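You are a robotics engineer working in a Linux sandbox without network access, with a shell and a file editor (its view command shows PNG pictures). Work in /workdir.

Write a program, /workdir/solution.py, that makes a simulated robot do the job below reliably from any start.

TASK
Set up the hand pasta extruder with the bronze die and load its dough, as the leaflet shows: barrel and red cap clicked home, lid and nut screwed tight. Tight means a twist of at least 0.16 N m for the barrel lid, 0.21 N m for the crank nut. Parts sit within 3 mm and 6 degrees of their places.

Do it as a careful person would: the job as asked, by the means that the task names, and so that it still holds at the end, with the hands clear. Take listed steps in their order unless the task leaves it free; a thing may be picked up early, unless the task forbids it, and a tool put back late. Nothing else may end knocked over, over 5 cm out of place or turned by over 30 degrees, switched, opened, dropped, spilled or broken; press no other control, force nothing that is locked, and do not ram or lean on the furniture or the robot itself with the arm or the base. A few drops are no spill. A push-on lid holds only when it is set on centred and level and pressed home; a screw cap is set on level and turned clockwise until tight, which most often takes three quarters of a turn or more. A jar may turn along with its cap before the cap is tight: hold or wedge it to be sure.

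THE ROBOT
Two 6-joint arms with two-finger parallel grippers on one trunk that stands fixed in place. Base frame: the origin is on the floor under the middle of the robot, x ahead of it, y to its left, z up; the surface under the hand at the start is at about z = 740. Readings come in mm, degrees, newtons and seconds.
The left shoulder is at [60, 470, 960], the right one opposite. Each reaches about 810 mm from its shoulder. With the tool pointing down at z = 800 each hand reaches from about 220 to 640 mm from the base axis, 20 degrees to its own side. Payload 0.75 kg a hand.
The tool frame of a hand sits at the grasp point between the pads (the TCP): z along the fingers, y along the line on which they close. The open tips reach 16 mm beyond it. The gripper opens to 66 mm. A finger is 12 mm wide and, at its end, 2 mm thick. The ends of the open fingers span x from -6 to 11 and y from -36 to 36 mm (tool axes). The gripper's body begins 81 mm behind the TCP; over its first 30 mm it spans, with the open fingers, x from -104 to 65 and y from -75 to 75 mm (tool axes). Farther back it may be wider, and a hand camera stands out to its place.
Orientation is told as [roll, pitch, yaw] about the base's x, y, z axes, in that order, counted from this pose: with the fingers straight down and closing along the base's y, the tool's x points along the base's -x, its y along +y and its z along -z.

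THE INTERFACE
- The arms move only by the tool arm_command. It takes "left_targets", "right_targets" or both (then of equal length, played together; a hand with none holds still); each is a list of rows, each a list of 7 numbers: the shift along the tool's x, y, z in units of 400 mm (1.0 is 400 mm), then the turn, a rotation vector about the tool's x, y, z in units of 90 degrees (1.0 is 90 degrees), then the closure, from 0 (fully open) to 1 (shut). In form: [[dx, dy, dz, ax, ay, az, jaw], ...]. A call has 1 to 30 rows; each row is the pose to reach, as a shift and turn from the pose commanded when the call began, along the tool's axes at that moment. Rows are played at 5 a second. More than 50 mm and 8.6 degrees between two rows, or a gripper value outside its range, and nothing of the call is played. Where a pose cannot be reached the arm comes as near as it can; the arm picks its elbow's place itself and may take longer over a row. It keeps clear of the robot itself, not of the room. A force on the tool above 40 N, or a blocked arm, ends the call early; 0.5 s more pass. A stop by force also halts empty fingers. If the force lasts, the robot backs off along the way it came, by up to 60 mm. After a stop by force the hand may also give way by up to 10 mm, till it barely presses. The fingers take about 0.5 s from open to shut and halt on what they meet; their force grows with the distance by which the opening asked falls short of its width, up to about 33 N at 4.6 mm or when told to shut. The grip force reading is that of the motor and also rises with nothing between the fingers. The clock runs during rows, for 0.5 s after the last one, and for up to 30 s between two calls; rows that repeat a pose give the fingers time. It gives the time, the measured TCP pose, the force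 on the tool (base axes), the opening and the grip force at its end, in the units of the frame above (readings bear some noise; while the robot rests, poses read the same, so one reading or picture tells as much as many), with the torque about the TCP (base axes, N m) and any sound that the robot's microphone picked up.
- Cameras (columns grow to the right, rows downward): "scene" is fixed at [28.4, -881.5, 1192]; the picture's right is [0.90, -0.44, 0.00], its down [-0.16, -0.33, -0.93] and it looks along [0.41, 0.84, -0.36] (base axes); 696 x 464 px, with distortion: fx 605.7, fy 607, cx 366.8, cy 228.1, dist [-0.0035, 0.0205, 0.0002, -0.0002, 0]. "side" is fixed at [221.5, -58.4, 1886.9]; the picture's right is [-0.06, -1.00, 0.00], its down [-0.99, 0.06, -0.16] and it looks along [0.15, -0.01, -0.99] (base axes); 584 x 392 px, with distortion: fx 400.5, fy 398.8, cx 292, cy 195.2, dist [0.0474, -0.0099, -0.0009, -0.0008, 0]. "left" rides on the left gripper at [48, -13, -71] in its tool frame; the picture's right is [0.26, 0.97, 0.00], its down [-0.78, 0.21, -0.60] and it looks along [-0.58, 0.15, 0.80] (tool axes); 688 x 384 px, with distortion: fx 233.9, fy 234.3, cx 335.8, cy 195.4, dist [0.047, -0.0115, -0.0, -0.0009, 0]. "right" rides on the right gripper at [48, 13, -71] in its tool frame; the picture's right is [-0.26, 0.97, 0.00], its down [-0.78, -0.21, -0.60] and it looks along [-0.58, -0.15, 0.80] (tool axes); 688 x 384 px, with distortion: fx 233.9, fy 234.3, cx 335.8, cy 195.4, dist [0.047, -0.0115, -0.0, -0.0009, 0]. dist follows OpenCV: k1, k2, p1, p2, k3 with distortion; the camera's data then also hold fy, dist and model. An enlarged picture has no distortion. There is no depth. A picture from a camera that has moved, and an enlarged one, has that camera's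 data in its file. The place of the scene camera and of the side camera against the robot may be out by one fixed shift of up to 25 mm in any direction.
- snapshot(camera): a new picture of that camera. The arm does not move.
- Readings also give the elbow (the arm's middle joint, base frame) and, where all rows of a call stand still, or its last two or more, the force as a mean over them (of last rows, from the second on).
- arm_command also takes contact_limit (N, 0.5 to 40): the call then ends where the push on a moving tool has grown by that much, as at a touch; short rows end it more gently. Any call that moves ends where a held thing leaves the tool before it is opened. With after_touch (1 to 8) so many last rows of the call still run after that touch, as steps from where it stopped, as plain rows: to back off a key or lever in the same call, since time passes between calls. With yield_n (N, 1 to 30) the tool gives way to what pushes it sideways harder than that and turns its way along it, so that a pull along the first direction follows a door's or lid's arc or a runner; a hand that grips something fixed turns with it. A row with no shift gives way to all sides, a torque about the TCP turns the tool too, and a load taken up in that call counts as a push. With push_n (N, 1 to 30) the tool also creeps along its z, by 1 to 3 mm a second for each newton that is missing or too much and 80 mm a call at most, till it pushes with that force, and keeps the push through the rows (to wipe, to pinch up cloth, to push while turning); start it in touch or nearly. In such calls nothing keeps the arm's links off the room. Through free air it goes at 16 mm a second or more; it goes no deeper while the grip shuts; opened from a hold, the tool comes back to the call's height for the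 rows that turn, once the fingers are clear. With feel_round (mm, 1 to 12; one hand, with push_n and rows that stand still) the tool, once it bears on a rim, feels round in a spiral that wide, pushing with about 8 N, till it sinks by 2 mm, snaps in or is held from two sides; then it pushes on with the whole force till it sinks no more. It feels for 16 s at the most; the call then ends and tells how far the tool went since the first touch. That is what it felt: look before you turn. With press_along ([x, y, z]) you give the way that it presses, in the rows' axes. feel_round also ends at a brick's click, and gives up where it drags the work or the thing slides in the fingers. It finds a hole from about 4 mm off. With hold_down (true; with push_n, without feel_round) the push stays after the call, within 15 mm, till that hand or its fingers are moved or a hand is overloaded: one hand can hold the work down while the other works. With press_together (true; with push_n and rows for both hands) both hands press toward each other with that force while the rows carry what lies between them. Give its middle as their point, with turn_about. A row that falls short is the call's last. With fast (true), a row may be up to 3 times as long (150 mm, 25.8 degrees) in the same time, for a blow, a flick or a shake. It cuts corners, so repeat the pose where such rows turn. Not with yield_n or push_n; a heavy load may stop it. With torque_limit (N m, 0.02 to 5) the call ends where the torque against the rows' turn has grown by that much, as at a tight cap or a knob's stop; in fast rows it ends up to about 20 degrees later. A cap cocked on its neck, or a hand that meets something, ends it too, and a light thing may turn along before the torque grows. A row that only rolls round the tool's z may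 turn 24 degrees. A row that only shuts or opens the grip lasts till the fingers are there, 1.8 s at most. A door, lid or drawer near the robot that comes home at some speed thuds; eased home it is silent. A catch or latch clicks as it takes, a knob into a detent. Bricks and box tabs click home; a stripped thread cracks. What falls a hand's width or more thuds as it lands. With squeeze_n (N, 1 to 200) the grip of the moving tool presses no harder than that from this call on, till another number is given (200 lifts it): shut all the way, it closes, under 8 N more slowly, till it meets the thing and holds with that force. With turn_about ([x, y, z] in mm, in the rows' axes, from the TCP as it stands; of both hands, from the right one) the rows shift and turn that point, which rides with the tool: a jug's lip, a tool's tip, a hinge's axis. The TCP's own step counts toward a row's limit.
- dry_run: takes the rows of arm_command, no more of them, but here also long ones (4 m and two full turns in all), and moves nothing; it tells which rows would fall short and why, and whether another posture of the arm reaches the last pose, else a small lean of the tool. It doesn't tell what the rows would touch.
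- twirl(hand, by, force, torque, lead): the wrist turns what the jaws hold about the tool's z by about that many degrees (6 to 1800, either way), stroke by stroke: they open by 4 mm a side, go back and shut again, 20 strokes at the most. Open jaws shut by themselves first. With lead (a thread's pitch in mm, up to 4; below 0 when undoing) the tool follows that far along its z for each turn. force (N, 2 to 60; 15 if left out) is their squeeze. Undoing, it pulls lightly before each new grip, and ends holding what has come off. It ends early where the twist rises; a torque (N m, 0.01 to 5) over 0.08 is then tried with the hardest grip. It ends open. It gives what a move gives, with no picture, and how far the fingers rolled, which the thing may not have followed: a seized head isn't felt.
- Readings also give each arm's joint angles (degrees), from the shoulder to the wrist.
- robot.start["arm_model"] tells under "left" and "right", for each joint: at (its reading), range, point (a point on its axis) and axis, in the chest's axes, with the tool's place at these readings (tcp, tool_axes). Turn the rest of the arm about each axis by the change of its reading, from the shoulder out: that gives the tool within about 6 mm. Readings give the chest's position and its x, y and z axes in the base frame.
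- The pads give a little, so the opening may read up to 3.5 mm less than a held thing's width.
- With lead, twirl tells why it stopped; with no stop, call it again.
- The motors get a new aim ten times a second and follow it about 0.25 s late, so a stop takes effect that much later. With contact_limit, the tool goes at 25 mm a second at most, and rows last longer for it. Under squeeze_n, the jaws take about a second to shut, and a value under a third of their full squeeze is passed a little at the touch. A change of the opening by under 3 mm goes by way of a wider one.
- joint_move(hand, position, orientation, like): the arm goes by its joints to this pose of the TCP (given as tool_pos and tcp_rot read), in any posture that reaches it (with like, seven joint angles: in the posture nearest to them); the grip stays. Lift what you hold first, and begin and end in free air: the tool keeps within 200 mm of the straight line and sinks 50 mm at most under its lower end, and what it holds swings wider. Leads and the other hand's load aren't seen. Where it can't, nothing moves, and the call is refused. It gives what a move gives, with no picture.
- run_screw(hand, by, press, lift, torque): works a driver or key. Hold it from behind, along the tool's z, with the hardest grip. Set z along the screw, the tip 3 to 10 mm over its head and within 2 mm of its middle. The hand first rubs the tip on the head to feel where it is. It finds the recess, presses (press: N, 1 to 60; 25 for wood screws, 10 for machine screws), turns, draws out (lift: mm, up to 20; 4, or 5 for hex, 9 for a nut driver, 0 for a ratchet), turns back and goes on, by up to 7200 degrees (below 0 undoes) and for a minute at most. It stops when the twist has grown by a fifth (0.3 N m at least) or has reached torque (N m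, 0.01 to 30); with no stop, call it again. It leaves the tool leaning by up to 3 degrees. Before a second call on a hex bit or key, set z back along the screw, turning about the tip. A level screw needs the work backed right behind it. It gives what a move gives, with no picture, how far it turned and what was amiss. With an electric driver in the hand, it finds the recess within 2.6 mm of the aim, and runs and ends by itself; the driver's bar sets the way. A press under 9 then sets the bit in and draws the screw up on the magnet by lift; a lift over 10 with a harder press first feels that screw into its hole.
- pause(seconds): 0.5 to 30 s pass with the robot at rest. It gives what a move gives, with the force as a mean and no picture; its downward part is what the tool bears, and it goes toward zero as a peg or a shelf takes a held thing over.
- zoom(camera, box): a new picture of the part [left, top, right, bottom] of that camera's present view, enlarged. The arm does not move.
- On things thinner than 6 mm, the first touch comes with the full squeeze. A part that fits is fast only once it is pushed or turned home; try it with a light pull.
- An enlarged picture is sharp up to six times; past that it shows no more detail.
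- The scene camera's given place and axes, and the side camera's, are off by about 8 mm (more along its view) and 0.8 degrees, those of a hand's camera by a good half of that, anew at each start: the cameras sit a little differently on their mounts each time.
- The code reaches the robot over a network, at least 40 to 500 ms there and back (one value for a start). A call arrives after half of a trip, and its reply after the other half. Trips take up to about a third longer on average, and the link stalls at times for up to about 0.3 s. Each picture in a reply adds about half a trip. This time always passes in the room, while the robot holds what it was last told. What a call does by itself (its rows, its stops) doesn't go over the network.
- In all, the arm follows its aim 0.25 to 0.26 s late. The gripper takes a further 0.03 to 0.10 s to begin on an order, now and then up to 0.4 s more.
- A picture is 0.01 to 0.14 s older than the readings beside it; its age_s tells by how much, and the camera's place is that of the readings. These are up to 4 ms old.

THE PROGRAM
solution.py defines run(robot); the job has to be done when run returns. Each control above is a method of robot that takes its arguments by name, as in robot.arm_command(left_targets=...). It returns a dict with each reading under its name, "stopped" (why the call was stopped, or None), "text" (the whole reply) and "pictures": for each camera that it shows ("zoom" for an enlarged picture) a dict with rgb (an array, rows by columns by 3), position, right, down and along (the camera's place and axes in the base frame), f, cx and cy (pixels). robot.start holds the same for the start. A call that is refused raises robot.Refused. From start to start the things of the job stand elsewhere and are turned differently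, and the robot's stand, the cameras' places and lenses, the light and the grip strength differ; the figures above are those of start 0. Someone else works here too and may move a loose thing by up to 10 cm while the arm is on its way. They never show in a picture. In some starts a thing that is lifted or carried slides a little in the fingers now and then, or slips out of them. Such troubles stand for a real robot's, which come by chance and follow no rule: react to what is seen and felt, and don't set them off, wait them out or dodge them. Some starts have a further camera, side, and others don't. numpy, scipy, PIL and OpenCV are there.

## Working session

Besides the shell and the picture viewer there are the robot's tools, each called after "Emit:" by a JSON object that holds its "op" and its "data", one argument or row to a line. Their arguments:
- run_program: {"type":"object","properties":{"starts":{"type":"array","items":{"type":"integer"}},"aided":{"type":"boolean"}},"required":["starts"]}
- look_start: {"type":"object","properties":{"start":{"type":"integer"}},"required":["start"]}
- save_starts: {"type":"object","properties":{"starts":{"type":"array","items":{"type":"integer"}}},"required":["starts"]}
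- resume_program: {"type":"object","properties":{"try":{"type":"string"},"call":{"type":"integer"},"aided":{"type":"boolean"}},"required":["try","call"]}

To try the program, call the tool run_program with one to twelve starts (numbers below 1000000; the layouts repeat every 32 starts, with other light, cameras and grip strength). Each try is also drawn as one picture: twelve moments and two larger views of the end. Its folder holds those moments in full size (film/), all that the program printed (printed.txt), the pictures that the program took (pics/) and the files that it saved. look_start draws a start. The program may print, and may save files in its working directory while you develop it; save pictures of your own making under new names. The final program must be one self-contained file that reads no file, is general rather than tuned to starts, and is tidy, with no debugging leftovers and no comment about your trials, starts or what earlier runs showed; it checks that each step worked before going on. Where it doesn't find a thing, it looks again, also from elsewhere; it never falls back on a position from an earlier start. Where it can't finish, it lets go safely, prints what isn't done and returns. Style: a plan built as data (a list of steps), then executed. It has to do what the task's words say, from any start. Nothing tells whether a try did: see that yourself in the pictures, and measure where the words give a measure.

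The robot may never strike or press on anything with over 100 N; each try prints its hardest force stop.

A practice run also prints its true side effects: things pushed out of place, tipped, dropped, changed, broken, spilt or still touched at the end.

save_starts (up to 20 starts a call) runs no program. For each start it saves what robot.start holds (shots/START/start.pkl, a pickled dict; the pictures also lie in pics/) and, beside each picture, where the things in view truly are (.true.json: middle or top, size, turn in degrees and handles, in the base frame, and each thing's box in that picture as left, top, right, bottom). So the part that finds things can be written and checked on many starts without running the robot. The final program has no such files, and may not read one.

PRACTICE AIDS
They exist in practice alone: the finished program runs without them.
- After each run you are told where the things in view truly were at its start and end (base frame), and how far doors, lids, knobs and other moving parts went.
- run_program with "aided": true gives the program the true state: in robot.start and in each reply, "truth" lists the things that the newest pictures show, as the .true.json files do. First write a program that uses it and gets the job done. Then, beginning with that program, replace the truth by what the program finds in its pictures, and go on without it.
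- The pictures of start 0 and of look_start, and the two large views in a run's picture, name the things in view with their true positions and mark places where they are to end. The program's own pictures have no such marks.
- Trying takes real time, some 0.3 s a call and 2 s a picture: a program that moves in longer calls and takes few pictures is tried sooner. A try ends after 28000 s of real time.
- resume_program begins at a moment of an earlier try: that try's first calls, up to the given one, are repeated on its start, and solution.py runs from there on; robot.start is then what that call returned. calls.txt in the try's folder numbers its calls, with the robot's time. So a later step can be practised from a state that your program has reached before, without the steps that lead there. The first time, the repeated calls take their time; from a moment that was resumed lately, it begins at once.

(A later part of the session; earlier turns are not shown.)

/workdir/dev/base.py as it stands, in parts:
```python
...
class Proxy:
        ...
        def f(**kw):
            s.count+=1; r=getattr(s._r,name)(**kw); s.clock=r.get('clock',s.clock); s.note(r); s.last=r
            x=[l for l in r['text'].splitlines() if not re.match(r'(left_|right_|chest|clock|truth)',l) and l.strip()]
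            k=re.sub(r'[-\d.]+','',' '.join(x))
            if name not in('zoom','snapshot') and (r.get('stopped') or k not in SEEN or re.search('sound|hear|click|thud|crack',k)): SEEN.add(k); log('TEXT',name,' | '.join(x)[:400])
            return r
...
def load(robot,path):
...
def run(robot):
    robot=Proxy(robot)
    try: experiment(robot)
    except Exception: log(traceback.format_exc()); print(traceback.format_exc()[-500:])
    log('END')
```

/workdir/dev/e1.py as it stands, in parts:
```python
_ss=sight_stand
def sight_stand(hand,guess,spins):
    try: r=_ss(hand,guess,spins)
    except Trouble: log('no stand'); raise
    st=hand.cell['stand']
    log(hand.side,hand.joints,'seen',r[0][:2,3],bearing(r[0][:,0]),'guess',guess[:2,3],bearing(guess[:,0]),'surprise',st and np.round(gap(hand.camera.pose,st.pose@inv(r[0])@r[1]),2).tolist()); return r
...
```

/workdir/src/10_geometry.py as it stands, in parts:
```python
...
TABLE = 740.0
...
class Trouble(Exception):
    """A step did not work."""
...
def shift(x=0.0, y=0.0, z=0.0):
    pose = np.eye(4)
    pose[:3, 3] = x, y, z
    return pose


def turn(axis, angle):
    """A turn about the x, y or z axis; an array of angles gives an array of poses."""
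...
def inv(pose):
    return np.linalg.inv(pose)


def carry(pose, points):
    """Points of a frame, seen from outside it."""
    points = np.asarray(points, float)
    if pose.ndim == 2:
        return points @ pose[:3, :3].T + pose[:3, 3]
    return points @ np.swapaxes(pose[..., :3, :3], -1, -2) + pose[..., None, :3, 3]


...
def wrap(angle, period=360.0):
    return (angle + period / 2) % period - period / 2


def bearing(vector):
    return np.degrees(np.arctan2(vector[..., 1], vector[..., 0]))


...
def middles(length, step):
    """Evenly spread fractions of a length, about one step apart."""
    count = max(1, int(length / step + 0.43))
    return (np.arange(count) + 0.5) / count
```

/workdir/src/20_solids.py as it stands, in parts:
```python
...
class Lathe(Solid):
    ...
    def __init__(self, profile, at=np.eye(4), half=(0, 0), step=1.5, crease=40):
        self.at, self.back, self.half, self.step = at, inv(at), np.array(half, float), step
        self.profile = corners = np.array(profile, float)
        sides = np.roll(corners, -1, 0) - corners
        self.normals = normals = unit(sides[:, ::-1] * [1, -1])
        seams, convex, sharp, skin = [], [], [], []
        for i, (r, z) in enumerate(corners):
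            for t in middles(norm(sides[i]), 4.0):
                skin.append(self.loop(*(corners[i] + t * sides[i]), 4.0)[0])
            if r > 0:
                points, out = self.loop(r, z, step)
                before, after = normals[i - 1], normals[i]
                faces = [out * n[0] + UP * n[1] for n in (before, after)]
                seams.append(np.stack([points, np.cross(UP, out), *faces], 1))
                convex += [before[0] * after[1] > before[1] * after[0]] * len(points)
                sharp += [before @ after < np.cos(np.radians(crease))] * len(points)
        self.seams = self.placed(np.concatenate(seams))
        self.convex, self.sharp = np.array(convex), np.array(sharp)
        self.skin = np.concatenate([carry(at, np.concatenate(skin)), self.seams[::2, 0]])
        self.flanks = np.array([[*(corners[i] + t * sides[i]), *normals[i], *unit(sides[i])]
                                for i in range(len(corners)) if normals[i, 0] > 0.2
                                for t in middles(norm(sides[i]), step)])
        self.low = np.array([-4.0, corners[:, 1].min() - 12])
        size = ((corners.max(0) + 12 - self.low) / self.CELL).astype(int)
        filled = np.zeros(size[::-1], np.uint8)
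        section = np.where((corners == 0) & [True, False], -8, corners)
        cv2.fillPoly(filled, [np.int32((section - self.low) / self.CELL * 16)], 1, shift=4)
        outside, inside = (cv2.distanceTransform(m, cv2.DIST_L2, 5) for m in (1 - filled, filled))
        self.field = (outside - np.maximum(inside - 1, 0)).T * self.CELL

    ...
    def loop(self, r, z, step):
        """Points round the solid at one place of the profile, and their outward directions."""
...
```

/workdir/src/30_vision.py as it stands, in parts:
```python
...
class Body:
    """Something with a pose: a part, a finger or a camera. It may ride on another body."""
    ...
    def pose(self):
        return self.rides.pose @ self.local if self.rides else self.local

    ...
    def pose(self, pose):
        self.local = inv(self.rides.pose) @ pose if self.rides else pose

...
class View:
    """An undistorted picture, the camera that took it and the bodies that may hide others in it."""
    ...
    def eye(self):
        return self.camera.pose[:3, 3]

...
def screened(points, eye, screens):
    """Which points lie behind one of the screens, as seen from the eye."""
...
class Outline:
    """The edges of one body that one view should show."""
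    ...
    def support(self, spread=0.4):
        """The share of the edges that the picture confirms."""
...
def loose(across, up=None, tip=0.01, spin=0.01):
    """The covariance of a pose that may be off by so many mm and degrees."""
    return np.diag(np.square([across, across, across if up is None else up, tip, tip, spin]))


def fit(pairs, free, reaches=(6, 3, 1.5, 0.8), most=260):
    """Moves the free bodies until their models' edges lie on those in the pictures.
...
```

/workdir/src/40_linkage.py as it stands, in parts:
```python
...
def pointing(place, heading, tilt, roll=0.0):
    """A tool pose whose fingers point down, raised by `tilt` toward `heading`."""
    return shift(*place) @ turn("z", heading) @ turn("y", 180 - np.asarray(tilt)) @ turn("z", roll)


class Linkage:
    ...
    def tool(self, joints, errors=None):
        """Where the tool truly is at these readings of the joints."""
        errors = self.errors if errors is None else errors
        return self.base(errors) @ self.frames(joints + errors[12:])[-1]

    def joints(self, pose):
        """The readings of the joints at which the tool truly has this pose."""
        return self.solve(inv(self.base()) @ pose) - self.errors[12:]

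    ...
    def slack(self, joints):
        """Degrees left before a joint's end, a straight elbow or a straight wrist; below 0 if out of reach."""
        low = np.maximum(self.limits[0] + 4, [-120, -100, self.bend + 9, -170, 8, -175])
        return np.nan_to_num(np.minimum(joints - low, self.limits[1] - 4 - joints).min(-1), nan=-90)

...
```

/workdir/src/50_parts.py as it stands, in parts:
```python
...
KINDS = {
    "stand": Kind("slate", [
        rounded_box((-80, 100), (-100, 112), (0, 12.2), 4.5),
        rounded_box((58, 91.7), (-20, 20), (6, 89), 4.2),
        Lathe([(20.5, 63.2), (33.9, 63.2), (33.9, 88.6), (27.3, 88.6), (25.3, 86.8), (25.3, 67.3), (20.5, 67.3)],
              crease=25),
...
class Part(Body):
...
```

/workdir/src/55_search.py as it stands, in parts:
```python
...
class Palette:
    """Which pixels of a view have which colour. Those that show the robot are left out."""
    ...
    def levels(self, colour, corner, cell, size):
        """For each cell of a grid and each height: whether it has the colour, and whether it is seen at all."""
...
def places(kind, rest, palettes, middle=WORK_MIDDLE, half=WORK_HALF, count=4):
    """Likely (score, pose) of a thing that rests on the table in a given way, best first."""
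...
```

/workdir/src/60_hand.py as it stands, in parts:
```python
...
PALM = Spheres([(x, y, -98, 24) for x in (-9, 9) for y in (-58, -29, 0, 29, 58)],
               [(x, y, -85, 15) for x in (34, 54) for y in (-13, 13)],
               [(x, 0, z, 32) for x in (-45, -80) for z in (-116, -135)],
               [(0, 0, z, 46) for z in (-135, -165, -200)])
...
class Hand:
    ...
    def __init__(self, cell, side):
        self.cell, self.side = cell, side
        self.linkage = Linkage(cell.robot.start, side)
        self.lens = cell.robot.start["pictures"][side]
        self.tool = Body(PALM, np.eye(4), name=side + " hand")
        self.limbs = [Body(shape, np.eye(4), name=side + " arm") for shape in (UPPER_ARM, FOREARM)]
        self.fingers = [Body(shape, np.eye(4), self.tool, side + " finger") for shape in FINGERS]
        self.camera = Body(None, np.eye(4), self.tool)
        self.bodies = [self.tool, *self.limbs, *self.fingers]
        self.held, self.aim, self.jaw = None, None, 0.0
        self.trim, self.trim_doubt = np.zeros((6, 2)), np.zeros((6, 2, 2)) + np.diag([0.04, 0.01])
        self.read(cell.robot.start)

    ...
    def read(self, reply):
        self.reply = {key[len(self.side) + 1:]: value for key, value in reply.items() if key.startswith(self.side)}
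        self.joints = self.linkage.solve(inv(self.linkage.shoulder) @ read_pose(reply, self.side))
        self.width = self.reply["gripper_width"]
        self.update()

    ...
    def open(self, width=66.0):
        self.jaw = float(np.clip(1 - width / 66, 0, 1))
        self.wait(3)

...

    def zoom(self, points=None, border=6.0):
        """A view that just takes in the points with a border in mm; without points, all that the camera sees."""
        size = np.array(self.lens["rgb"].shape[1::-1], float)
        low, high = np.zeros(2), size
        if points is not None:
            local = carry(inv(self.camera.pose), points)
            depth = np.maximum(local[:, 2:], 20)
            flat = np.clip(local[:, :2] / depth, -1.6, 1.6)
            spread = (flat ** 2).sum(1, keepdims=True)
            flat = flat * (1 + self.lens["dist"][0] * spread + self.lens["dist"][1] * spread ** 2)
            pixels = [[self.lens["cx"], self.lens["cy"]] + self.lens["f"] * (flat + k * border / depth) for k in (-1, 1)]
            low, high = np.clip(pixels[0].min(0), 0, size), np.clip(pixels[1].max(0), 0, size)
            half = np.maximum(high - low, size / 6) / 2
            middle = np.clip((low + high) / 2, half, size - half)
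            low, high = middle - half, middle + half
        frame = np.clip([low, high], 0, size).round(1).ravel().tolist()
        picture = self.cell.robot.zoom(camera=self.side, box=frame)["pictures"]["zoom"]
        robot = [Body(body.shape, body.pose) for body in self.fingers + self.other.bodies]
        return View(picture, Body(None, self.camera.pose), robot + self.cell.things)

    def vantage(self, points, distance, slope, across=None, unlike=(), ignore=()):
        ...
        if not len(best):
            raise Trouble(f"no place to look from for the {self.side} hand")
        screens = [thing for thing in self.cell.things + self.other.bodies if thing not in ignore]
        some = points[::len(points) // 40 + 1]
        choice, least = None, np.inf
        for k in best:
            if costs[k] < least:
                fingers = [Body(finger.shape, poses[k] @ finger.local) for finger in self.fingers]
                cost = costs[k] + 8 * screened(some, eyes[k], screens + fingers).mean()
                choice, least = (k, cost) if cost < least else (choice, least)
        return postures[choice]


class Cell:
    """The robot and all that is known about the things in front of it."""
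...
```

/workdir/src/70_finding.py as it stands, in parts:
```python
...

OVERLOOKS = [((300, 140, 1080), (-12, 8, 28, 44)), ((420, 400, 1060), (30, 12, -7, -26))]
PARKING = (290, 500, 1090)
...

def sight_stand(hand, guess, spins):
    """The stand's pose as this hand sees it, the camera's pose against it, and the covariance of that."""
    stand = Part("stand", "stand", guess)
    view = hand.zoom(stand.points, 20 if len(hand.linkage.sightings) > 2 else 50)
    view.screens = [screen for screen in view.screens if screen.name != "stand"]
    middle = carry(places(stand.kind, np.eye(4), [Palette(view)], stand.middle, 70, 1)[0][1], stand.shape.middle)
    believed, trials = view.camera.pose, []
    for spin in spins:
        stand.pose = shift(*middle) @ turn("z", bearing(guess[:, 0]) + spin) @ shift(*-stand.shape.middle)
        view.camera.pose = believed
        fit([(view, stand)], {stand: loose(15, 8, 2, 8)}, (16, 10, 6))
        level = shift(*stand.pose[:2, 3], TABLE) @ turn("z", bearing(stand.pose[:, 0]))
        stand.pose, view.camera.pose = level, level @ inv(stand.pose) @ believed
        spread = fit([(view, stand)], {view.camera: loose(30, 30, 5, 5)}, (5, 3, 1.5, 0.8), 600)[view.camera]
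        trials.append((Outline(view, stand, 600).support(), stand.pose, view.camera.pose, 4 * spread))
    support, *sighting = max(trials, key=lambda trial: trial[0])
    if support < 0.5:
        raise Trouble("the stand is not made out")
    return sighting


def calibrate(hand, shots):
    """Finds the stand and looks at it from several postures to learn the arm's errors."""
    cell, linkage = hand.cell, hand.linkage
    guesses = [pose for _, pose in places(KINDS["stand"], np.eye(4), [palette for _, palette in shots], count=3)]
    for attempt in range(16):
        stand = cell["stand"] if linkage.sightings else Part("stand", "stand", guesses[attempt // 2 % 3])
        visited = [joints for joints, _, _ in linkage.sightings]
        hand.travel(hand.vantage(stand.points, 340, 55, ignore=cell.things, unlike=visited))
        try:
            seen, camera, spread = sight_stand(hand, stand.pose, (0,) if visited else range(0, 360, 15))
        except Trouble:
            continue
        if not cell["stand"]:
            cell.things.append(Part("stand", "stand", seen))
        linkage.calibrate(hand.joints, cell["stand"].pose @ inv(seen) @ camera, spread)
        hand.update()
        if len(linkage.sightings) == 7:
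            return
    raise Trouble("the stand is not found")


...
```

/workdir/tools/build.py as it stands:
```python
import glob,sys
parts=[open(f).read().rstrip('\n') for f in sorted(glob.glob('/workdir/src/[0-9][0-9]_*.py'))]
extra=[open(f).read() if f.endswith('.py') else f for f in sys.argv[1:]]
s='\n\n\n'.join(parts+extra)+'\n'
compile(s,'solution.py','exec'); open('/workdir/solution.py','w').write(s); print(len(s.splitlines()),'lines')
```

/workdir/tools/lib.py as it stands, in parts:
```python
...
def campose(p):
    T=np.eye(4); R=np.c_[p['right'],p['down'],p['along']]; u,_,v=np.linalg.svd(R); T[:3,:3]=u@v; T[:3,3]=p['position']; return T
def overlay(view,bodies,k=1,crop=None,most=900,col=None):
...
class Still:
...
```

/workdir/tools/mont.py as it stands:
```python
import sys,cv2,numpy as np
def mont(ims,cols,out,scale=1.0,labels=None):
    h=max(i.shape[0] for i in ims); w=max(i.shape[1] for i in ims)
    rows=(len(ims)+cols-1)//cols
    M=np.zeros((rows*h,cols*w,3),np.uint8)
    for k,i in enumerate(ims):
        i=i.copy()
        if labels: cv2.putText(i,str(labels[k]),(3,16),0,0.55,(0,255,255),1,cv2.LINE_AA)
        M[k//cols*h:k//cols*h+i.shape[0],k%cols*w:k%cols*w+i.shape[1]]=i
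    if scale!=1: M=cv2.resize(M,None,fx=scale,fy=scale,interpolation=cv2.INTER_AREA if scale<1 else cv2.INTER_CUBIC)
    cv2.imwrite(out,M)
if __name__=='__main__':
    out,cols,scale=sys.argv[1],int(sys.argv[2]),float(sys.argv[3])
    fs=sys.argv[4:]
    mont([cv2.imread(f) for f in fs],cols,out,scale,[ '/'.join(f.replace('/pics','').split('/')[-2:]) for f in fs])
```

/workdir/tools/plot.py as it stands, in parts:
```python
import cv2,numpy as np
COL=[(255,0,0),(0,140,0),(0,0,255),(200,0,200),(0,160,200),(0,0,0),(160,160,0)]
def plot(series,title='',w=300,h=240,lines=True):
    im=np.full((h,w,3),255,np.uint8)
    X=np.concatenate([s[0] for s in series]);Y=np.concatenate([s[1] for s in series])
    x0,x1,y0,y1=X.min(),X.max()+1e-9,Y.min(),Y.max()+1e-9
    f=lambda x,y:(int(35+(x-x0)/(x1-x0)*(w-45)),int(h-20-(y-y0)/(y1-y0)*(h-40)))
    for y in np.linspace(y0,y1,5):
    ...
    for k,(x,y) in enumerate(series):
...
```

Emit:
{"op": "run_program", "data": {
  "starts": [0,8,13],
  "aided": true
}}

```text
start 0: the program ran to its end; ended at 96 s after 51 calls; force stops 0; side effects: none; picture: runs/009_start0/film.png
truly, at the start (base frame, mm): small floured pan middle [315.0, 118.0, 750.0], turned -175.0 degrees; swing wire arm middle [401.0, 437.0, 751.0], turned 90.0 degrees; bronze rigatoni die middle [390.0, -184.0, 751.0], turned -165.0 degrees; hopper funnel middle [523.0, 204.0, 758.0], turned -82.0 degrees; feed auger middle [610.0, -134.0, 834.0], turned 101.0 degrees; extruder crank middle [293.0, -325.0, 751.0], turned -83.0 degrees; firm dough ball middle [590.0, 276.0, 754.0], turned -146.0 degrees; firm dough ball middle [431.0, 226.0, 754.0], turned -3.0 degrees; loop pusher middle [449.0, 318.0, 786.0], turned 86.0 degrees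; post cap middle [273.0, -41.0, 748.0], turned -165.0 degrees; extruder barrel middle [562.0, -469.0, 815.0], turned 85.0 degrees; barrel lid middle [629.0, 41.0, 755.0], turned 176.0 degrees; crank nut middle [389.0, -353.0, 749.0], turned -50.0 degrees; steel spaghetti die middle [306.0, -115.0, 751.0], turned -90.0 degrees; extruder stand middle [481.0, 6.0, 785.0], turned -90.0 degrees; dough board middle [521.0, 315.0, 744.0], turned -90.0 degrees
truly, at the end (base frame, mm): small floured pan middle [315.0, 118.0, 750.0], turned -175.0 degrees; swing wire arm middle [401.0, 437.0, 751.0], turned 90.0 degrees; bronze rigatoni die middle [390.0, -184.0, 751.0], turned -165.0 degrees; hopper funnel middle [523.0, 204.0, 758.0], turned -82.0 degrees; feed auger middle [610.0, -134.0, 834.0], turned 101.0 degrees; extruder crank middle [293.0, -325.0, 751.0], turned -83.0 degrees; firm dough ball middle [590.0, 276.0, 754.0], turned -146.0 degrees; firm dough ball middle [431.0, 226.0, 754.0], turned -3.0 degrees; loop pusher middle [449.0, 318.0, 786.0], turned 86.0 degrees; post cap middle [273.0, -41.0, 748.0], turned -165.0 degrees; extruder barrel middle [562.0, -469.0, 815.0], turned 85.0 degrees; barrel lid middle [629.0, 41.0, 755.0], turned 176.0 degrees; crank nut middle [389.0, -353.0, 749.0], turned -50.0 degrees; extruder stand middle [481.0, 6.0, 785.0], turned -90.0 degrees; steel spaghetti die middle [306.0, -115.0, 751.0], turned -90.0 degrees; dough board middle [521.0, 315.0, 744.0], turned -90.0 degrees
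obot)
         ~~~~~~~~~~^^^^^^^
  File "solution.py", line 1331, in experiment
    cell=Cell(robot); P=get_bearings(cell); log('stand',cell['stand'].pose[:3,3],bearing(cell['stand'].pose[:,0]),true('stand'))
                        ~~~~~~~~~~~~^^^^^^
  File "solution.py", line 1238, in get_bearings
    calibrate(hand, shots[hand])
    ~~~~~~~~~^^^^^^^^^^^^^^^^^^^
  File "solution.py", line 1229, in calibrate
    raise Trouble("the stand is not found")
<run_path>.Trouble: the stand is not found

start 8: the program ran to its end; ended at 99 s after 51 calls; force stops 0; side effects: none; picture: runs/009_start8/film.png
truly, at the start (base frame, mm): small floured pan middle [422.0, 169.0, 750.0], turned 133.0 degrees; swing wire arm middle [577.0, 384.0, 751.0], turned -9.0 degrees; bronze rigatoni die middle [384.0, -336.0, 751.0], turned 169.0 degrees; hopper funnel middle [717.0, 237.0, 758.0], turned -113.0 degrees; feed auger middle [688.0, 108.0, 834.0], turned 48.0 degrees; extruder crank middle [486.0, -377.0, 751.0], turned -77.0 degrees; firm dough ball middle [554.0, 146.0, 754.0], turned 122.0 degrees; firm dough ball middle [409.0, -21.0, 754.0], turned -86.0 degrees; loop pusher middle [519.0, 303.0, 786.0], turned 149.0 degrees; post cap middle [357.0, -33.0, 748.0], turned -142.0 degrees; extruder barrel middle [689.0, -330.0, 815.0], turned 166.0 degrees; barrel lid middle [520.0, -219.0, 755.0], turned -143.0 degrees; crank nut middle [398.0, -82.0, 749.0], turned -154.0 degrees; steel spaghetti die middle [406.0, -165.0, 751.0], turned -90.0 degrees; extruder stand middle [581.0, -44.0, 785.0], turned -90.0 degrees; dough board middle [621.0, 265.0, 744.0], turned -90.0 degrees
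truly, at the end (base frame, mm): small floured pan middle [422.0, 169.0, 750.0], turned 133.0 degrees; swing wire arm middle [577.0, 384.0, 751.0], turned -9.0 degrees; bronze rigatoni die middle [384.0, -336.0, 751.0], turned 169.0 degrees; hopper funnel middle [717.0, 237.0, 758.0], turned -113.0 degrees; feed auger middle [688.0, 108.0, 834.0], turned 48.0 degrees; extruder crank middle [486.0, -377.0, 751.0], turned -77.0 degrees; firm dough ball middle [554.0, 146.0, 754.0], turned 122.0 degrees; firm dough ball middle [409.0, -21.0, 754.0], turned -86.0 degrees; loop pusher middle [519.0, 303.0, 786.0], turned 149.0 degrees; post cap middle [357.0, -33.0, 748.0], turned -142.0 degrees; extruder barrel middle [689.0, -330.0, 815.0], turned 166.0 degrees; barrel lid middle [520.0, -219.0, 755.0], turned -143.0 degrees; crank nut middle [398.0, -82.0, 749.0], turned -154.0 degrees; steel spaghetti die middle [406.0, -165.0, 751.0], turned -90.0 degrees; dough board middle [621.0, 265.0, 744.0], turned -90.0 degrees
obot)
         ~~~~~~~~~~^^^^^^^
  File "solution.py", line 1331, in experiment
    cell=Cell(robot); P=get_bearings(cell); log('stand',cell['stand'].pose[:3,3],bearing(cell['stand'].pose[:,0]),true('stand'))
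                        ~~~~~~~~~~~~^^^^^^
  File "solution.py", line 1238, in get_bearings
    calibrate(hand, shots[hand])
    ~~~~~~~~~^^^^^^^^^^^^^^^^^^^
  File "solution.py", line 1229, in calibrate
    raise Trouble("the stand is not found")
<run_path>.Trouble: the stand is not found

start 13: the program ran to its end; ended at 127 s after 51 calls; force stops 0; side effects: none; picture: runs/009_start13/film.png
truly, at the start (base frame, mm): small floured pan middle [338.0, 242.0, 750.0], turned -102.0 degrees; swing wire arm middle [341.0, 425.0, 751.0], turned 63.0 degrees; bronze rigatoni die middle [390.0, -147.0, 751.0], turned 78.0 degrees; hopper funnel middle [323.0, 102.0, 758.0], turned 154.0 degrees; feed auger middle [632.0, -246.0, 834.0], turned -10.0 degrees; extruder crank middle [405.0, -278.0, 751.0], turned -81.0 degrees; firm dough ball middle [590.0, 233.0, 754.0], turned 144.0 degrees; firm dough ball middle [639.0, 302.0, 754.0], turned -77.0 degrees; loop pusher middle [434.0, 383.0, 786.0], turned -106.0 degrees; post cap middle [304.0, 30.0, 748.0], turned -26.0 degrees; extruder barrel middle [653.0, -83.0, 796.0], turned 114.0 degrees; barrel lid middle [625.0, -11.0, 755.0], turned -177.0 degrees; crank nut middle [256.0, -329.0, 749.0], turned 77.0 degrees; extruder stand middle [481.0, 56.0, 785.0], turned -90.0 degrees; steel spaghetti die middle [306.0, -65.0, 751.0], turned -90.0 degrees; dough board middle [521.0, 365.0, 744.0], turned -90.0 degrees
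truly, at the end (base frame, mm): small floured pan middle [338.0, 242.0, 750.0], turned -102.0 degrees; swing wire arm middle [341.0, 425.0, 751.0], turned 63.0 degrees; bronze rigatoni die middle [390.0, -147.0, 751.0], turned 78.0 degrees; hopper funnel middle [323.0, 102.0, 758.0], turned 154.0 degrees; feed auger middle [632.0, -246.0, 834.0], turned -10.0 degrees; extruder crank middle [405.0, -278.0, 751.0], turned -81.0 degrees; firm dough ball middle [590.0, 233.0, 754.0], turned 144.0 degrees; firm dough ball middle [639.0, 302.0, 754.0], turned -77.0 degrees; loop pusher middle [434.0, 383.0, 786.0], turned -106.0 degrees; post cap middle [304.0, 30.0, 748.0], turned -26.0 degrees; extruder barrel middle [653.0, -83.0, 796.0], turned 114.0 degrees; barrel lid middle [625.0, -11.0, 755.0], turned -177.0 degrees; crank nut middle [256.0, -329.0, 749.0], turned 77.0 degrees; extruder stand middle [481.0, 56.0, 785.0], turned -90.0 degrees; steel spaghetti die middle [306.0, -65.0, 751.0], turned -90.0 degrees; dough board middle [521.0, 365.0, 744.0], turned -90.0 degrees
obot)
         ~~~~~~~~~~^^^^^^^
  File "solution.py", line 1331, in experiment
    cell=Cell(robot); P=get_bearings(cell); log('stand',cell['stand'].pose[:3,3],bearing(cell['stand'].pose[:,0]),true('stand'))
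                        ~~~~~~~~~~~~^^^^^^
  File "solution.py", line 1238, in get_bearings
    calibrate(hand, shots[hand])
    ~~~~~~~~~^^^^^^^^^^^^^^^^^^^
  File "solution.py", line 1229, in calibrate
    raise Trouble("the stand is not found")
<run_path>.Trouble: the stand is not found
```

```bash
cd /workdir; cut -c1-260 runs/009_start0/log.txt
```

```text
   1    0.8   0.7 TEXT joint_move 
   2    5.4   0.7 TEXT arm_command right joints allow a turn about the tool's z of: [180.0, -160.0]
   4    8.2   0.7 TEXT arm_command left joints allow a turn about the tool's z of: [220.0, -120.0]
  21   30.5   2.8 no stand
  23   35.0   4.6 no stand
  25   39.1   6.3 no stand
  27   43.4   8.1 no stand
  29   48.2   9.7 no stand
  31   52.0  11.4 no stand
  33   56.2  13.2 no stand
  35   60.6  14.9 no stand
  37   65.2  16.7 no stand
  39   69.4  18.3 no stand
  41   74.1  20.1 no stand
  43   78.4  21.9 no stand
  45   82.9  23.7 no stand
  47   87.3  25.3 no stand
  49   91.4  27.0 no stand
  51   95.8  28.5 no stand
  51   95.8  28.5 Traceback (most recent call last):
  File "solution.py", line 1318, in run
    try: experiment(robot)
         ~~~~~~~~~~^^^^^^^
  File "solution.py", line 1331, in experiment
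    cell=Cell(robot); P=get_bearings(cell); log('stand',cell['stand'].pose[:3,3],bearing(cell['stand'].pose[:,0]),true('stand'))
                        ~~~~~~~~~~~~^^^^^^
  File "solution.py", line 1238, in get_bearings
    calibrate(hand, shots[hand])
    ~~~~~~~~~^^^^^^^^^^^^^^^^^^^
  File "solution.py", line 1229, in calibrate
    raise Trouble("the stand is not found")
<run_path>.Trouble: the stand is not found

  51   95.8  28.5 END
```

```bash
cd /workdir; ls runs/009_start0/pics | head -14 | tr '\n' ' '; python3 tools/mont.py view/a.png 4 0.6 $(ls runs/009_start0/pics/*zoom*.png | head -12); cat $(ls runs/009_start0/pics/*zoom*.json | head -1) | head -c 500
```

```text
000_left.json 000_left.png 000_right.json 000_right.png 000_scene.json 000_scene.png 000_side.json 000_side.png 006_zoom.json 006_zoom.png 009_zoom.json 009_zoom.png 011_zoom.json 011_zoom.png {"position": [267.5, 127.3, 1160.0], "right": [-0.2476, 0.9675, 0.0512], "down": [0.8825, 0.2034, 0.4239], "along": [0.3996, 0.1501, -0.9043], "f": 239.1, "cx": 335.7, "cy": 194.3, "age_s": 0.036}
```

View /workdir/view/a.png

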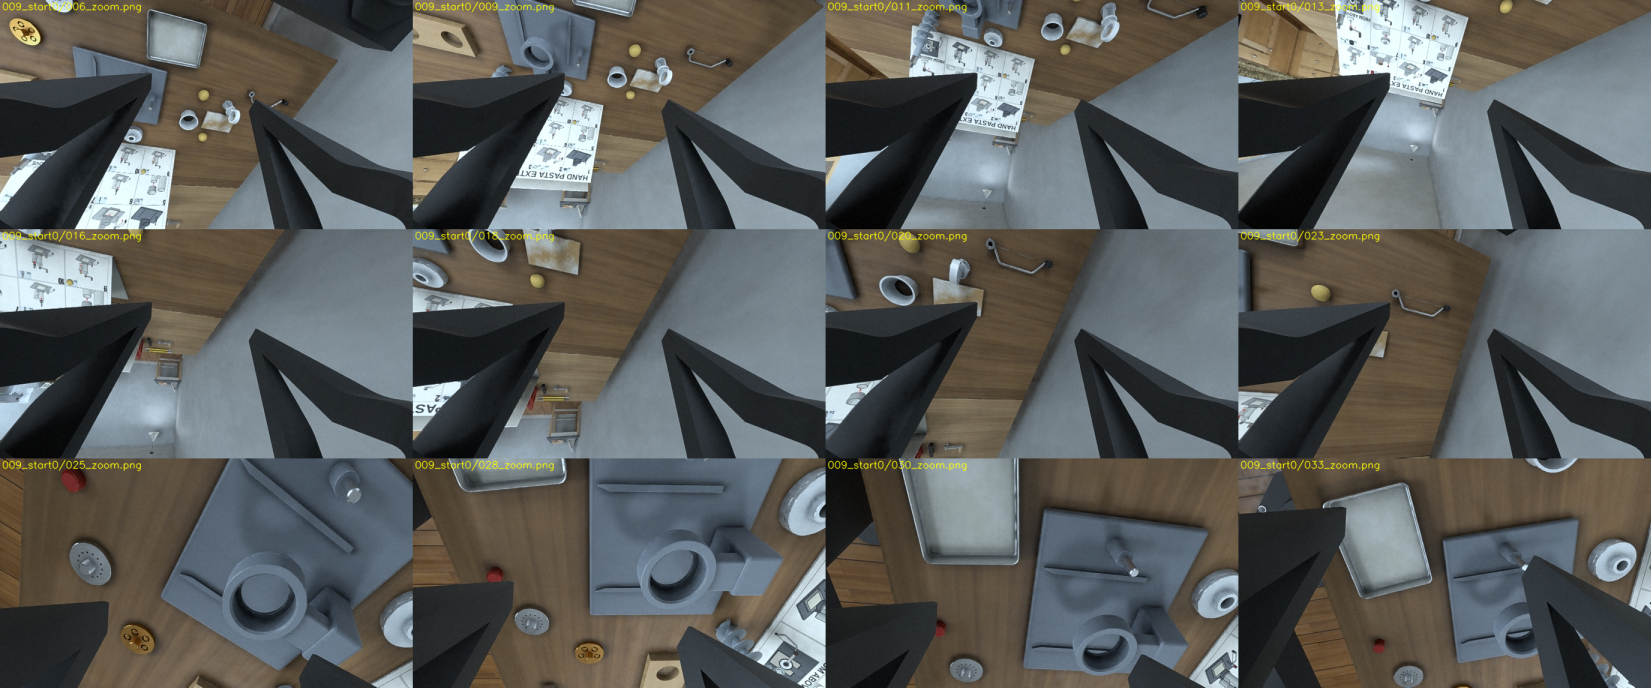

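```bash
cd /workdir; cat >> tools/lib.py <<'E'
def loadpic(f):
    p=json.load(open(f[:-4]+'.json')); p['rgb']=cv2.imread(f)[:,:,::-1].copy(); return p
E
cat > /tmp/a.py <<'E'
exec(open('/workdir/tools/lib.py').read())
c=Cell(Still(0)); h=c.hands[0]; ims=[]
for n in('025','030'):
    p=loadpic(f'runs/009_start0/pics/{n}_zoom.png'); T=campose(p); tool=T@inv(h.camera.local)
    view=View(p,Body(None,T),[Body(f.shape,tool@f.local) for f in h.fingers]); stand=Part('stand','stand',shift(470,0,740))
    r=places(stand.kind,np.eye(4),[Palette(view)],stand.middle,70,1)[0]; print(r[0],r[1][:3,3],bearing(r[1][:,0]))
    stand.pose=shift(*carry(r[1],stand.shape.middle))@shift(*-stand.shape.middle); ims.append(overlay(view,[stand]))
    fit([(view, stand)], {stand: loose(15, 8, 2, 8)}, (16, 10, 6)); ims.append(overlay(view,[stand]))
    fit([(view, stand)], {view.camera: loose(30, 30, 5, 5)}, (5, 3, 1.5, 0.8), 600); ims.append(overlay(view,[stand])); print(Outline(view, stand, 600).support())
mont(ims,3,'view/a.png',.9)
E
python3 /tmp/a.py
```

```text
0.2838 [484.92  15.43 740.  ] 84.0
0.22411960363388062
0.28800000000000003 [420.2   -9.66 740.  ] 119.99999999999999
0.23736749589443207
```

View /workdir/view/a.png

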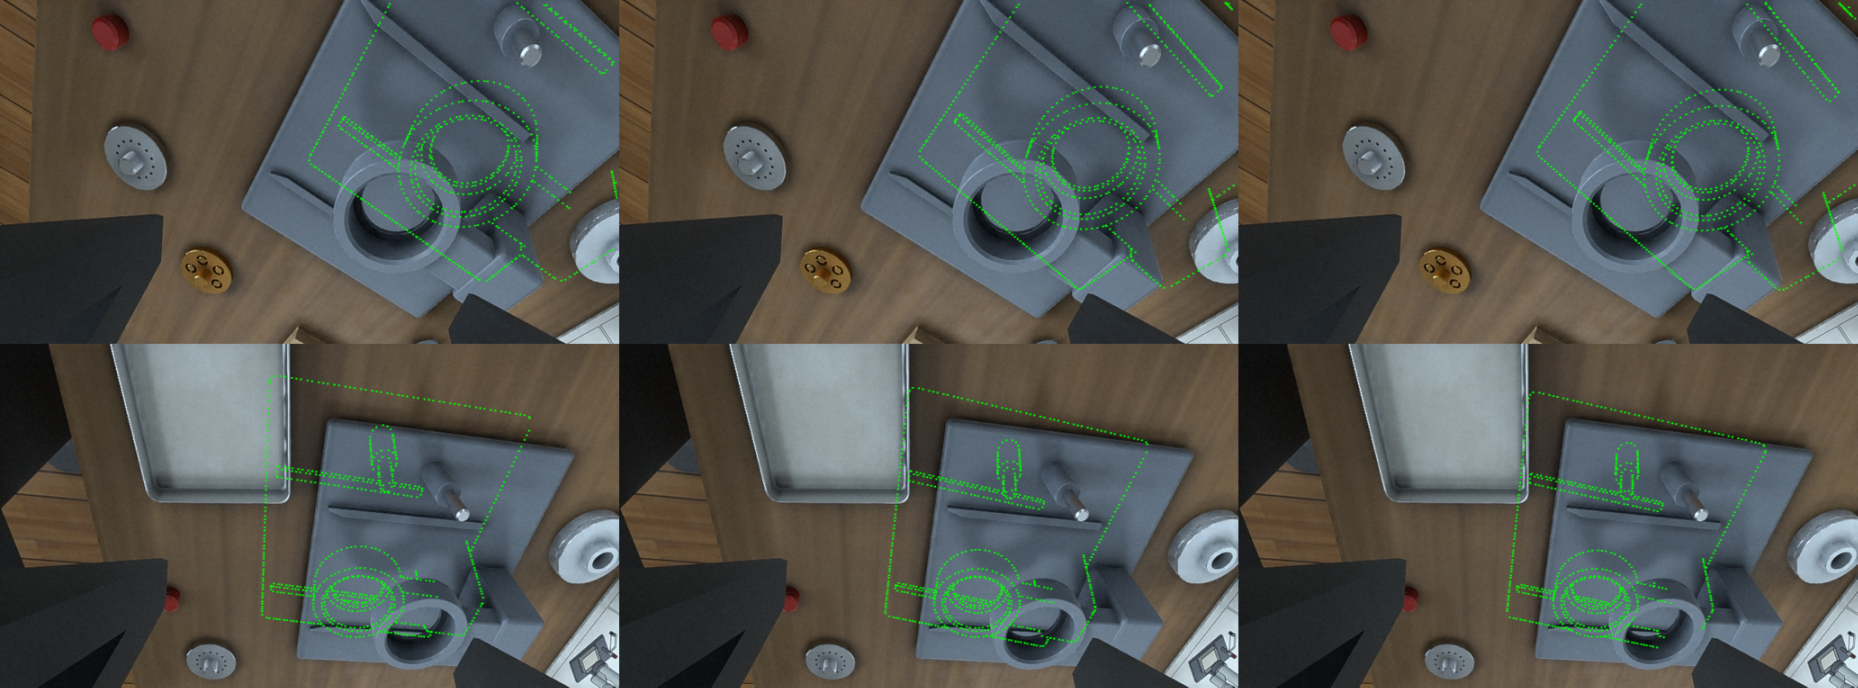

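```bash
cd /workdir; cat > /tmp/b.py <<'E'
exec(open('/workdir/tools/lib.py').read())
c=Cell(Still(0)); h=c.hands[0]
p=loadpic(f'runs/009_start0/pics/030_zoom.png'); T=campose(p); tool=T@inv(h.camera.local)
view=View(p,Body(None,T),[Body(f.shape,tool@f.local) for f in h.fingers]); P=Palette(view)
L=P.levels('slate',np.array([300,-200]),20,(20,20)); print(L[1,...,0]//255+L[1,...,1]//255)
k=KINDS['stand']; print(k.shape.low,k.shape.high,k.shape.radius,len(k.shape.skin))
E
python3 /tmp/b.py
```

```text
[[1 1 1 1 1 1 1 1 1 1 1 0 0 0 0 0 0 0 0 0]
 [1 1 1 1 1 1 1 1 1 1 1 1 0 0 0 0 0 0 0 0]
 [1 1 1 1 2 2 2 2 1 2 2 1 0 0 0 0 0 0 0 0]
 [1 1 1 1 2 2 2 2 2 2 2 2 0 0 0 0 0 0 0 1]
 [1 1 1 1 2 2 2 2 1 1 1 2 0 0 0 0 0 1 1 1]
 [1 1 1 1 2 2 2 2 2 2 2 0 0 2 2 2 1 1 1 1]
 [1 1 1 1 2 2 2 2 2 2 2 2 2 2 2 2 1 1 1 1]
 [1 1 1 1 2 2 2 2 2 2 2 2 1 2 2 1 1 1 1 1]
 [1 1 1 1 2 2 2 2 2 2 2 2 2 2 1 1 1 1 1 0]
 [1 1 1 1 2 2 2 2 2 2 2 2 2 1 1 1 1 1 0 0]
 [1 1 1 1 2 2 2 2 2 2 2 2 2 1 2 2 2 0 0 0]
 [2 1 1 1 2 2 2 2 2 2 2 2 2 1 1 2 2 0 0 0]
 [1 1 1 1 2 2 2 2 2 2 2 2 2 1 2 1 0 0 0 0]
 [1 1 1 1 2 2 2 2 2 2 2 2 2 1 1 0 0 0 0 0]
 [1 1 1 1 2 2 2 2 2 2 2 2 2 1 0 0 0 0 0 0]
 [1 1 1 1 1 1 1 1 1 1 1 1 1 1 0 0 0 0 0 0]
 [0 0 1 1 1 1 1 1 1 1 1 1 1 0 0 0 0 0 0 0]
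 [0 0 0 0 0 0 0 0 0 1 1 1 0 0 0 0 0 0 0 0]
 [0 0 0 0 0 0 0 0 0 0 0 0 0 0 0 0 0 0 0 0]
 [0 0 0 0 0 0 0 0 0 0 0 0 0 0 0 0 0 0 0 0]]
[ -80.   -100.      0.08] [100.   112.    88.93] 143.04176790957675 11122
```

```bash
cd /workdir; python3 - <<'E'
s=open('src/20_solids.py').read()
s=s.replace('''            if r > 0:
                points, out = self.loop(r, z, step)''','''            if r == 0:
                skin.append(list(itertools.product(*[(2 * middles(2 * h, 4.0) - 1) * h for h in self.half], [z])))
            else:
                points, out = self.loop(r, z, step)''')
open('src/20_solids.py','w').write(s)
E
sed -i 's/(-12, 8, 28, 44)/(-22, -6, 10, 26)/; s/((420, 400, 1060), (30, 12, -7, -26))/((390, 400, 1070), (20, 4, -12, -27))/' src/70_finding.py
python3 /tmp/a.py; python3 - <<'E'
exec(open('/workdir/tools/lib.py').read())
c=Cell(Still(0)); h=c.hands[0]
print([round(float(h.linkage.slack(h.linkage.joints(pointing(p,0,t))))) for p,ts in OVERLOOKS for t in ts])
E
```

```text
0.5429999999999999 [450. -60. 740.] 0.0
0.2556268870830536
0.49200000000000005 [470. -18. 740.] 180.0
0.8527404069900513
[9, 21, 33, 43, 53, 35, 18, 4]
```

View /workdir/view/a.png

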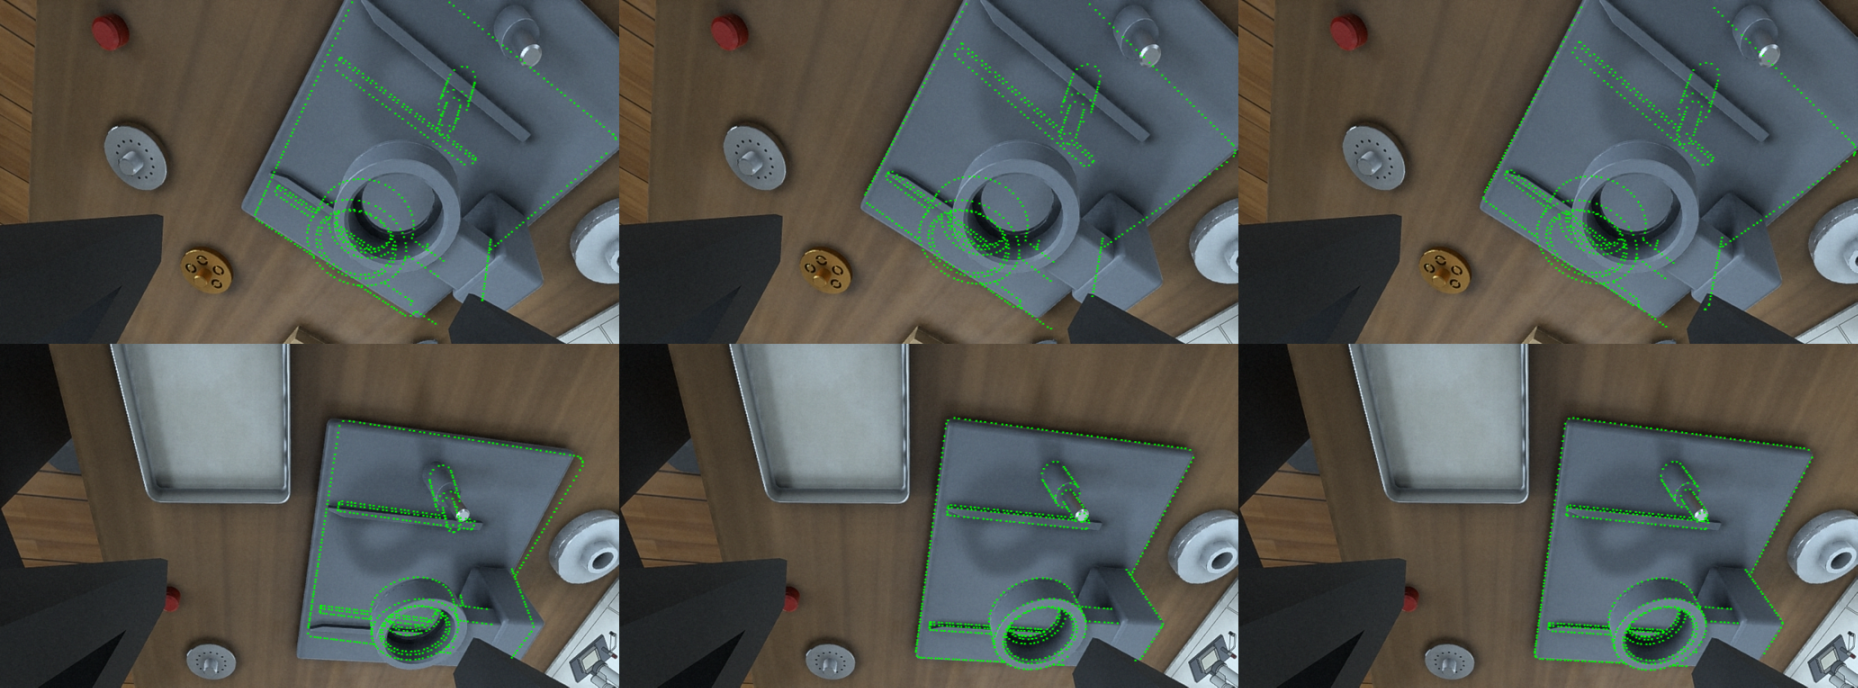

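```bash
cd /workdir; python3 - <<'E'
s=open('src/60_hand.py').read()
s=s.replace('''                cost = costs[k] + 8 * screened(some, eyes[k], screens + fingers).mean()''','''                pixels = self.pixels(carry(inv(poses[k] @ self.camera.local), some))
                outside = ((pixels < 12) | (pixels > self.frame - 12)).any(1)
                cost = costs[k] + 12 * (outside | screened(some, eyes[k], screens + fingers)).mean()''')
a=s.index("    def zoom("); b=s.index("        picture = self.cell.robot.zoom")
s=s[:a]+'''    def pixels(self, points):
        """Where points of the camera's frame lie in its own, distorted picture."""
        flat = np.clip(points[:, :2] / np.maximum(points[:, 2:], 10), -1.6, 1.6)
        spread = (flat ** 2).sum(1, keepdims=True)
        flat = flat * (1 + self.lens["dist"][0] * spread + self.lens["dist"][1] * spread ** 2)
        return [self.lens["cx"], self.lens["cy"]] + self.lens["f"] * flat

    def zoom(self, points=None, border=6.0):
        """A view that just takes in the points with a border in mm; without points, all that the camera sees."""
        low, high = np.zeros(2), self.frame
        if points is not None:
            local, border = carry(inv(self.camera.pose), points), np.array([border, border, 0])
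            low, high = np.clip([self.pixels(local - border).min(0), self.pixels(local + border).max(0)], low, high)
            half = np.maximum(high - low, self.frame / 6) / 2
            middle = np.clip((low + high) / 2, half, self.frame - half)
            low, high = middle - half, middle + half
        frame = np.clip([low, high], 0, self.frame).round(1).ravel().tolist()
'''+s[b:]
s=s.replace('''        self.tool = Body(PALM''','''        self.frame = np.array(self.lens["rgb"].shape[1::-1], float)
        self.tool = Body(PALM''')
open('src/60_hand.py','w').write(s)
s=open('src/70_finding.py').read()
a=s.index("def sight_stand"); b=s.index("def calibrate")
s=s[:a]+'''def sight_stand(hand, guess):
    """The stand's pose as this hand sees it, the camera's pose against it, and the covariance of that."""
    stand, known = Part("stand", "stand", guess), len(hand.linkage.sightings)
    view = hand.zoom(stand.points, 20 if known > 2 else 50)
    view.screens = [screen for screen in view.screens if screen.name != "stand"]
    spot = places(stand.kind, np.eye(4), [Palette(view)], stand.middle, 70, 1)[0][1] @ shift(*stand.shape.middle)
    yaws = [bearing(guess[:, 0])] if known else sorted(wrap(bearing(spot[:, 0]) + np.arange(0, 360, 90)), key=abs)
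    believed = view.camera.pose
    for dx, dy, yaw in itertools.product((0, -18, 18), (0, -18, 18), yaws):
        stand.pose = shift(dx, dy) @ shift(*spot[:3, 3]) @ turn("z", yaw) @ shift(*-stand.shape.middle)
        view.camera.pose = believed
        fit([(view, stand)], {stand: loose(15, 8, 2, 8)}, (16, 10, 6))
        level = shift(*stand.pose[:2, 3], TABLE) @ turn("z", bearing(stand.pose[:, 0]))
        stand.pose, view.camera.pose = level, level @ inv(stand.pose) @ believed
        spread = fit([(view, stand)], {view.camera: loose(30, 30, 5, 5)}, (5, 3, 1.5, 0.8), 600)[view.camera]
        if Outline(view, stand, 600).support() > 0.62:
            return stand.pose, view.camera.pose, 4 * spread
    raise Trouble("the stand is not made out")


'''+s[b:]
s=s.replace("sight_stand(hand, stand.pose, (0,) if visited else range(0, 360, 15))","sight_stand(hand, stand.pose)").replace("stand.points, 340, 55","stand.points, 360, 55")
open('src/70_finding.py','w').write(s)
E
sed -i 's/guess,spins/guess/' dev/e1.py; sed -i 's/print(traceback.format_exc()\[-500:\])/print(traceback.format_exc().splitlines()[-1])/' dev/base.py; python3 tools/build.py dev/base.py dev/e1.py
```

```text
1347 lines
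```

Emit:
{"op": "run_program", "data": {
  "starts": [0,8],
  "aided": true
}}

```text
start 0: the program ran to its end; ended at 231 s after 125 calls; force stops 0; side effects: none; picture: runs/010_start0/film.png
truly, at the start (base frame, mm): small floured pan middle [315.0, 118.0, 750.0], turned -175.0 degrees; swing wire arm middle [401.0, 437.0, 751.0], turned 90.0 degrees; bronze rigatoni die middle [390.0, -184.0, 751.0], turned -165.0 degrees; hopper funnel middle [523.0, 204.0, 758.0], turned -82.0 degrees; feed auger middle [610.0, -134.0, 834.0], turned 101.0 degrees; extruder crank middle [293.0, -325.0, 751.0], turned -83.0 degrees; firm dough ball middle [590.0, 276.0, 754.0], turned -146.0 degrees; firm dough ball middle [431.0, 226.0, 754.0], turned -3.0 degrees; loop pusher middle [449.0, 318.0, 786.0], turned 86.0 degrees; post cap middle [273.0, -41.0, 748.0], turned -165.0 degrees; extruder barrel middle [562.0, -469.0, 815.0], turned 85.0 degrees; barrel lid middle [629.0, 41.0, 755.0], turned 176.0 degrees; crank nut middle [389.0, -353.0, 749.0], turned -50.0 degrees; steel spaghetti die middle [306.0, -115.0, 751.0], turned -90.0 degrees; extruder stand middle [481.0, 6.0, 785.0], turned -90.0 degrees; dough board middle [521.0, 315.0, 744.0], turned -90.0 degrees
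truly, at the end (base frame, mm): small floured pan middle [315.0, 118.0, 750.0], turned -175.0 degrees; swing wire arm middle [401.0, 437.0, 751.0], turned 90.0 degrees; bronze rigatoni die middle [390.0, -184.0, 751.0], turned -165.0 degrees; hopper funnel middle [523.0, 204.0, 758.0], turned -82.0 degrees; feed auger middle [610.0, -134.0, 834.0], turned 101.0 degrees; extruder crank middle [293.0, -325.0, 751.0], turned -83.0 degrees; firm dough ball middle [590.0, 276.0, 754.0], turned -146.0 degrees; firm dough ball middle [431.0, 226.0, 754.0], turned -3.0 degrees; loop pusher middle [449.0, 318.0, 786.0], turned 86.0 degrees; post cap middle [273.0, -41.0, 748.0], turned -165.0 degrees; extruder barrel middle [562.0, -469.0, 815.0], turned 85.0 degrees; barrel lid middle [629.0, 41.0, 755.0], turned 176.0 degrees; crank nut middle [389.0, -353.0, 749.0], turned -50.0 degrees; extruder stand middle [481.0, 6.0, 785.0], turned -90.0 degrees; dough board middle [521.0, 315.0, 744.0], turned -90.0 degrees; leaflet middle [776.0, -16.0, 873.0], turned -91.0 degrees

start 8: the program ran to its end; ended at 231 s after 122 calls; force stops 0; side effects: none; picture: runs/010_start8/film.png
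truly, at the start (base frame, mm): small floured pan middle [422.0, 169.0, 750.0], turned 133.0 degrees; swing wire arm middle [577.0, 384.0, 751.0], turned -9.0 degrees; bronze rigatoni die middle [384.0, -336.0, 751.0], turned 169.0 degrees; hopper funnel middle [717.0, 237.0, 758.0], turned -113.0 degrees; feed auger middle [688.0, 108.0, 834.0], turned 48.0 degrees; extruder crank middle [486.0, -377.0, 751.0], turned -77.0 degrees; firm dough ball middle [554.0, 146.0, 754.0], turned 122.0 degrees; firm dough ball middle [409.0, -21.0, 754.0], turned -86.0 degrees; loop pusher middle [519.0, 303.0, 786.0], turned 149.0 degrees; post cap middle [357.0, -33.0, 748.0], turned -142.0 degrees; extruder barrel middle [689.0, -330.0, 815.0], turned 166.0 degrees; barrel lid middle [520.0, -219.0, 755.0], turned -143.0 degrees; crank nut middle [398.0, -82.0, 749.0], turned -154.0 degrees; steel spaghetti die middle [406.0, -165.0, 751.0], turned -90.0 degrees; extruder stand middle [581.0, -44.0, 785.0], turned -90.0 degrees; dough board middle [621.0, 265.0, 744.0], turned -90.0 degrees
truly, at the end (base frame, mm): small floured pan middle [422.0, 169.0, 750.0], turned 133.0 degrees; swing wire arm middle [577.0, 384.0, 751.0], turned -9.0 degrees; bronze rigatoni die middle [384.0, -336.0, 751.0], turned 169.0 degrees; hopper funnel middle [717.0, 237.0, 758.0], turned -113.0 degrees; feed auger middle [688.0, 108.0, 834.0], turned 48.0 degrees; extruder crank middle [486.0, -377.0, 751.0], turned -77.0 degrees; firm dough ball middle [554.0, 146.0, 754.0], turned 122.0 degrees; firm dough ball middle [409.0, -21.0, 754.0], turned -86.0 degrees; loop pusher middle [519.0, 303.0, 786.0], turned 149.0 degrees; post cap middle [357.0, -33.0, 748.0], turned -142.0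 degrees; extruder barrel middle [689.0, -330.0, 815.0], turned 166.0 degrees; barrel lid middle [520.0, -219.0, 755.0], turned -143.0 degrees; crank nut middle [398.0, -82.0, 749.0], turned -154.0 degrees; extruder stand middle [581.0, -44.0, 785.0], turned -90.0 degrees; dough board middle [621.0, 265.0, 744.0], turned -90.0 degrees; steel spaghetti die middle [406.0, -165.0, 751.0], turned -90.0 degrees
```

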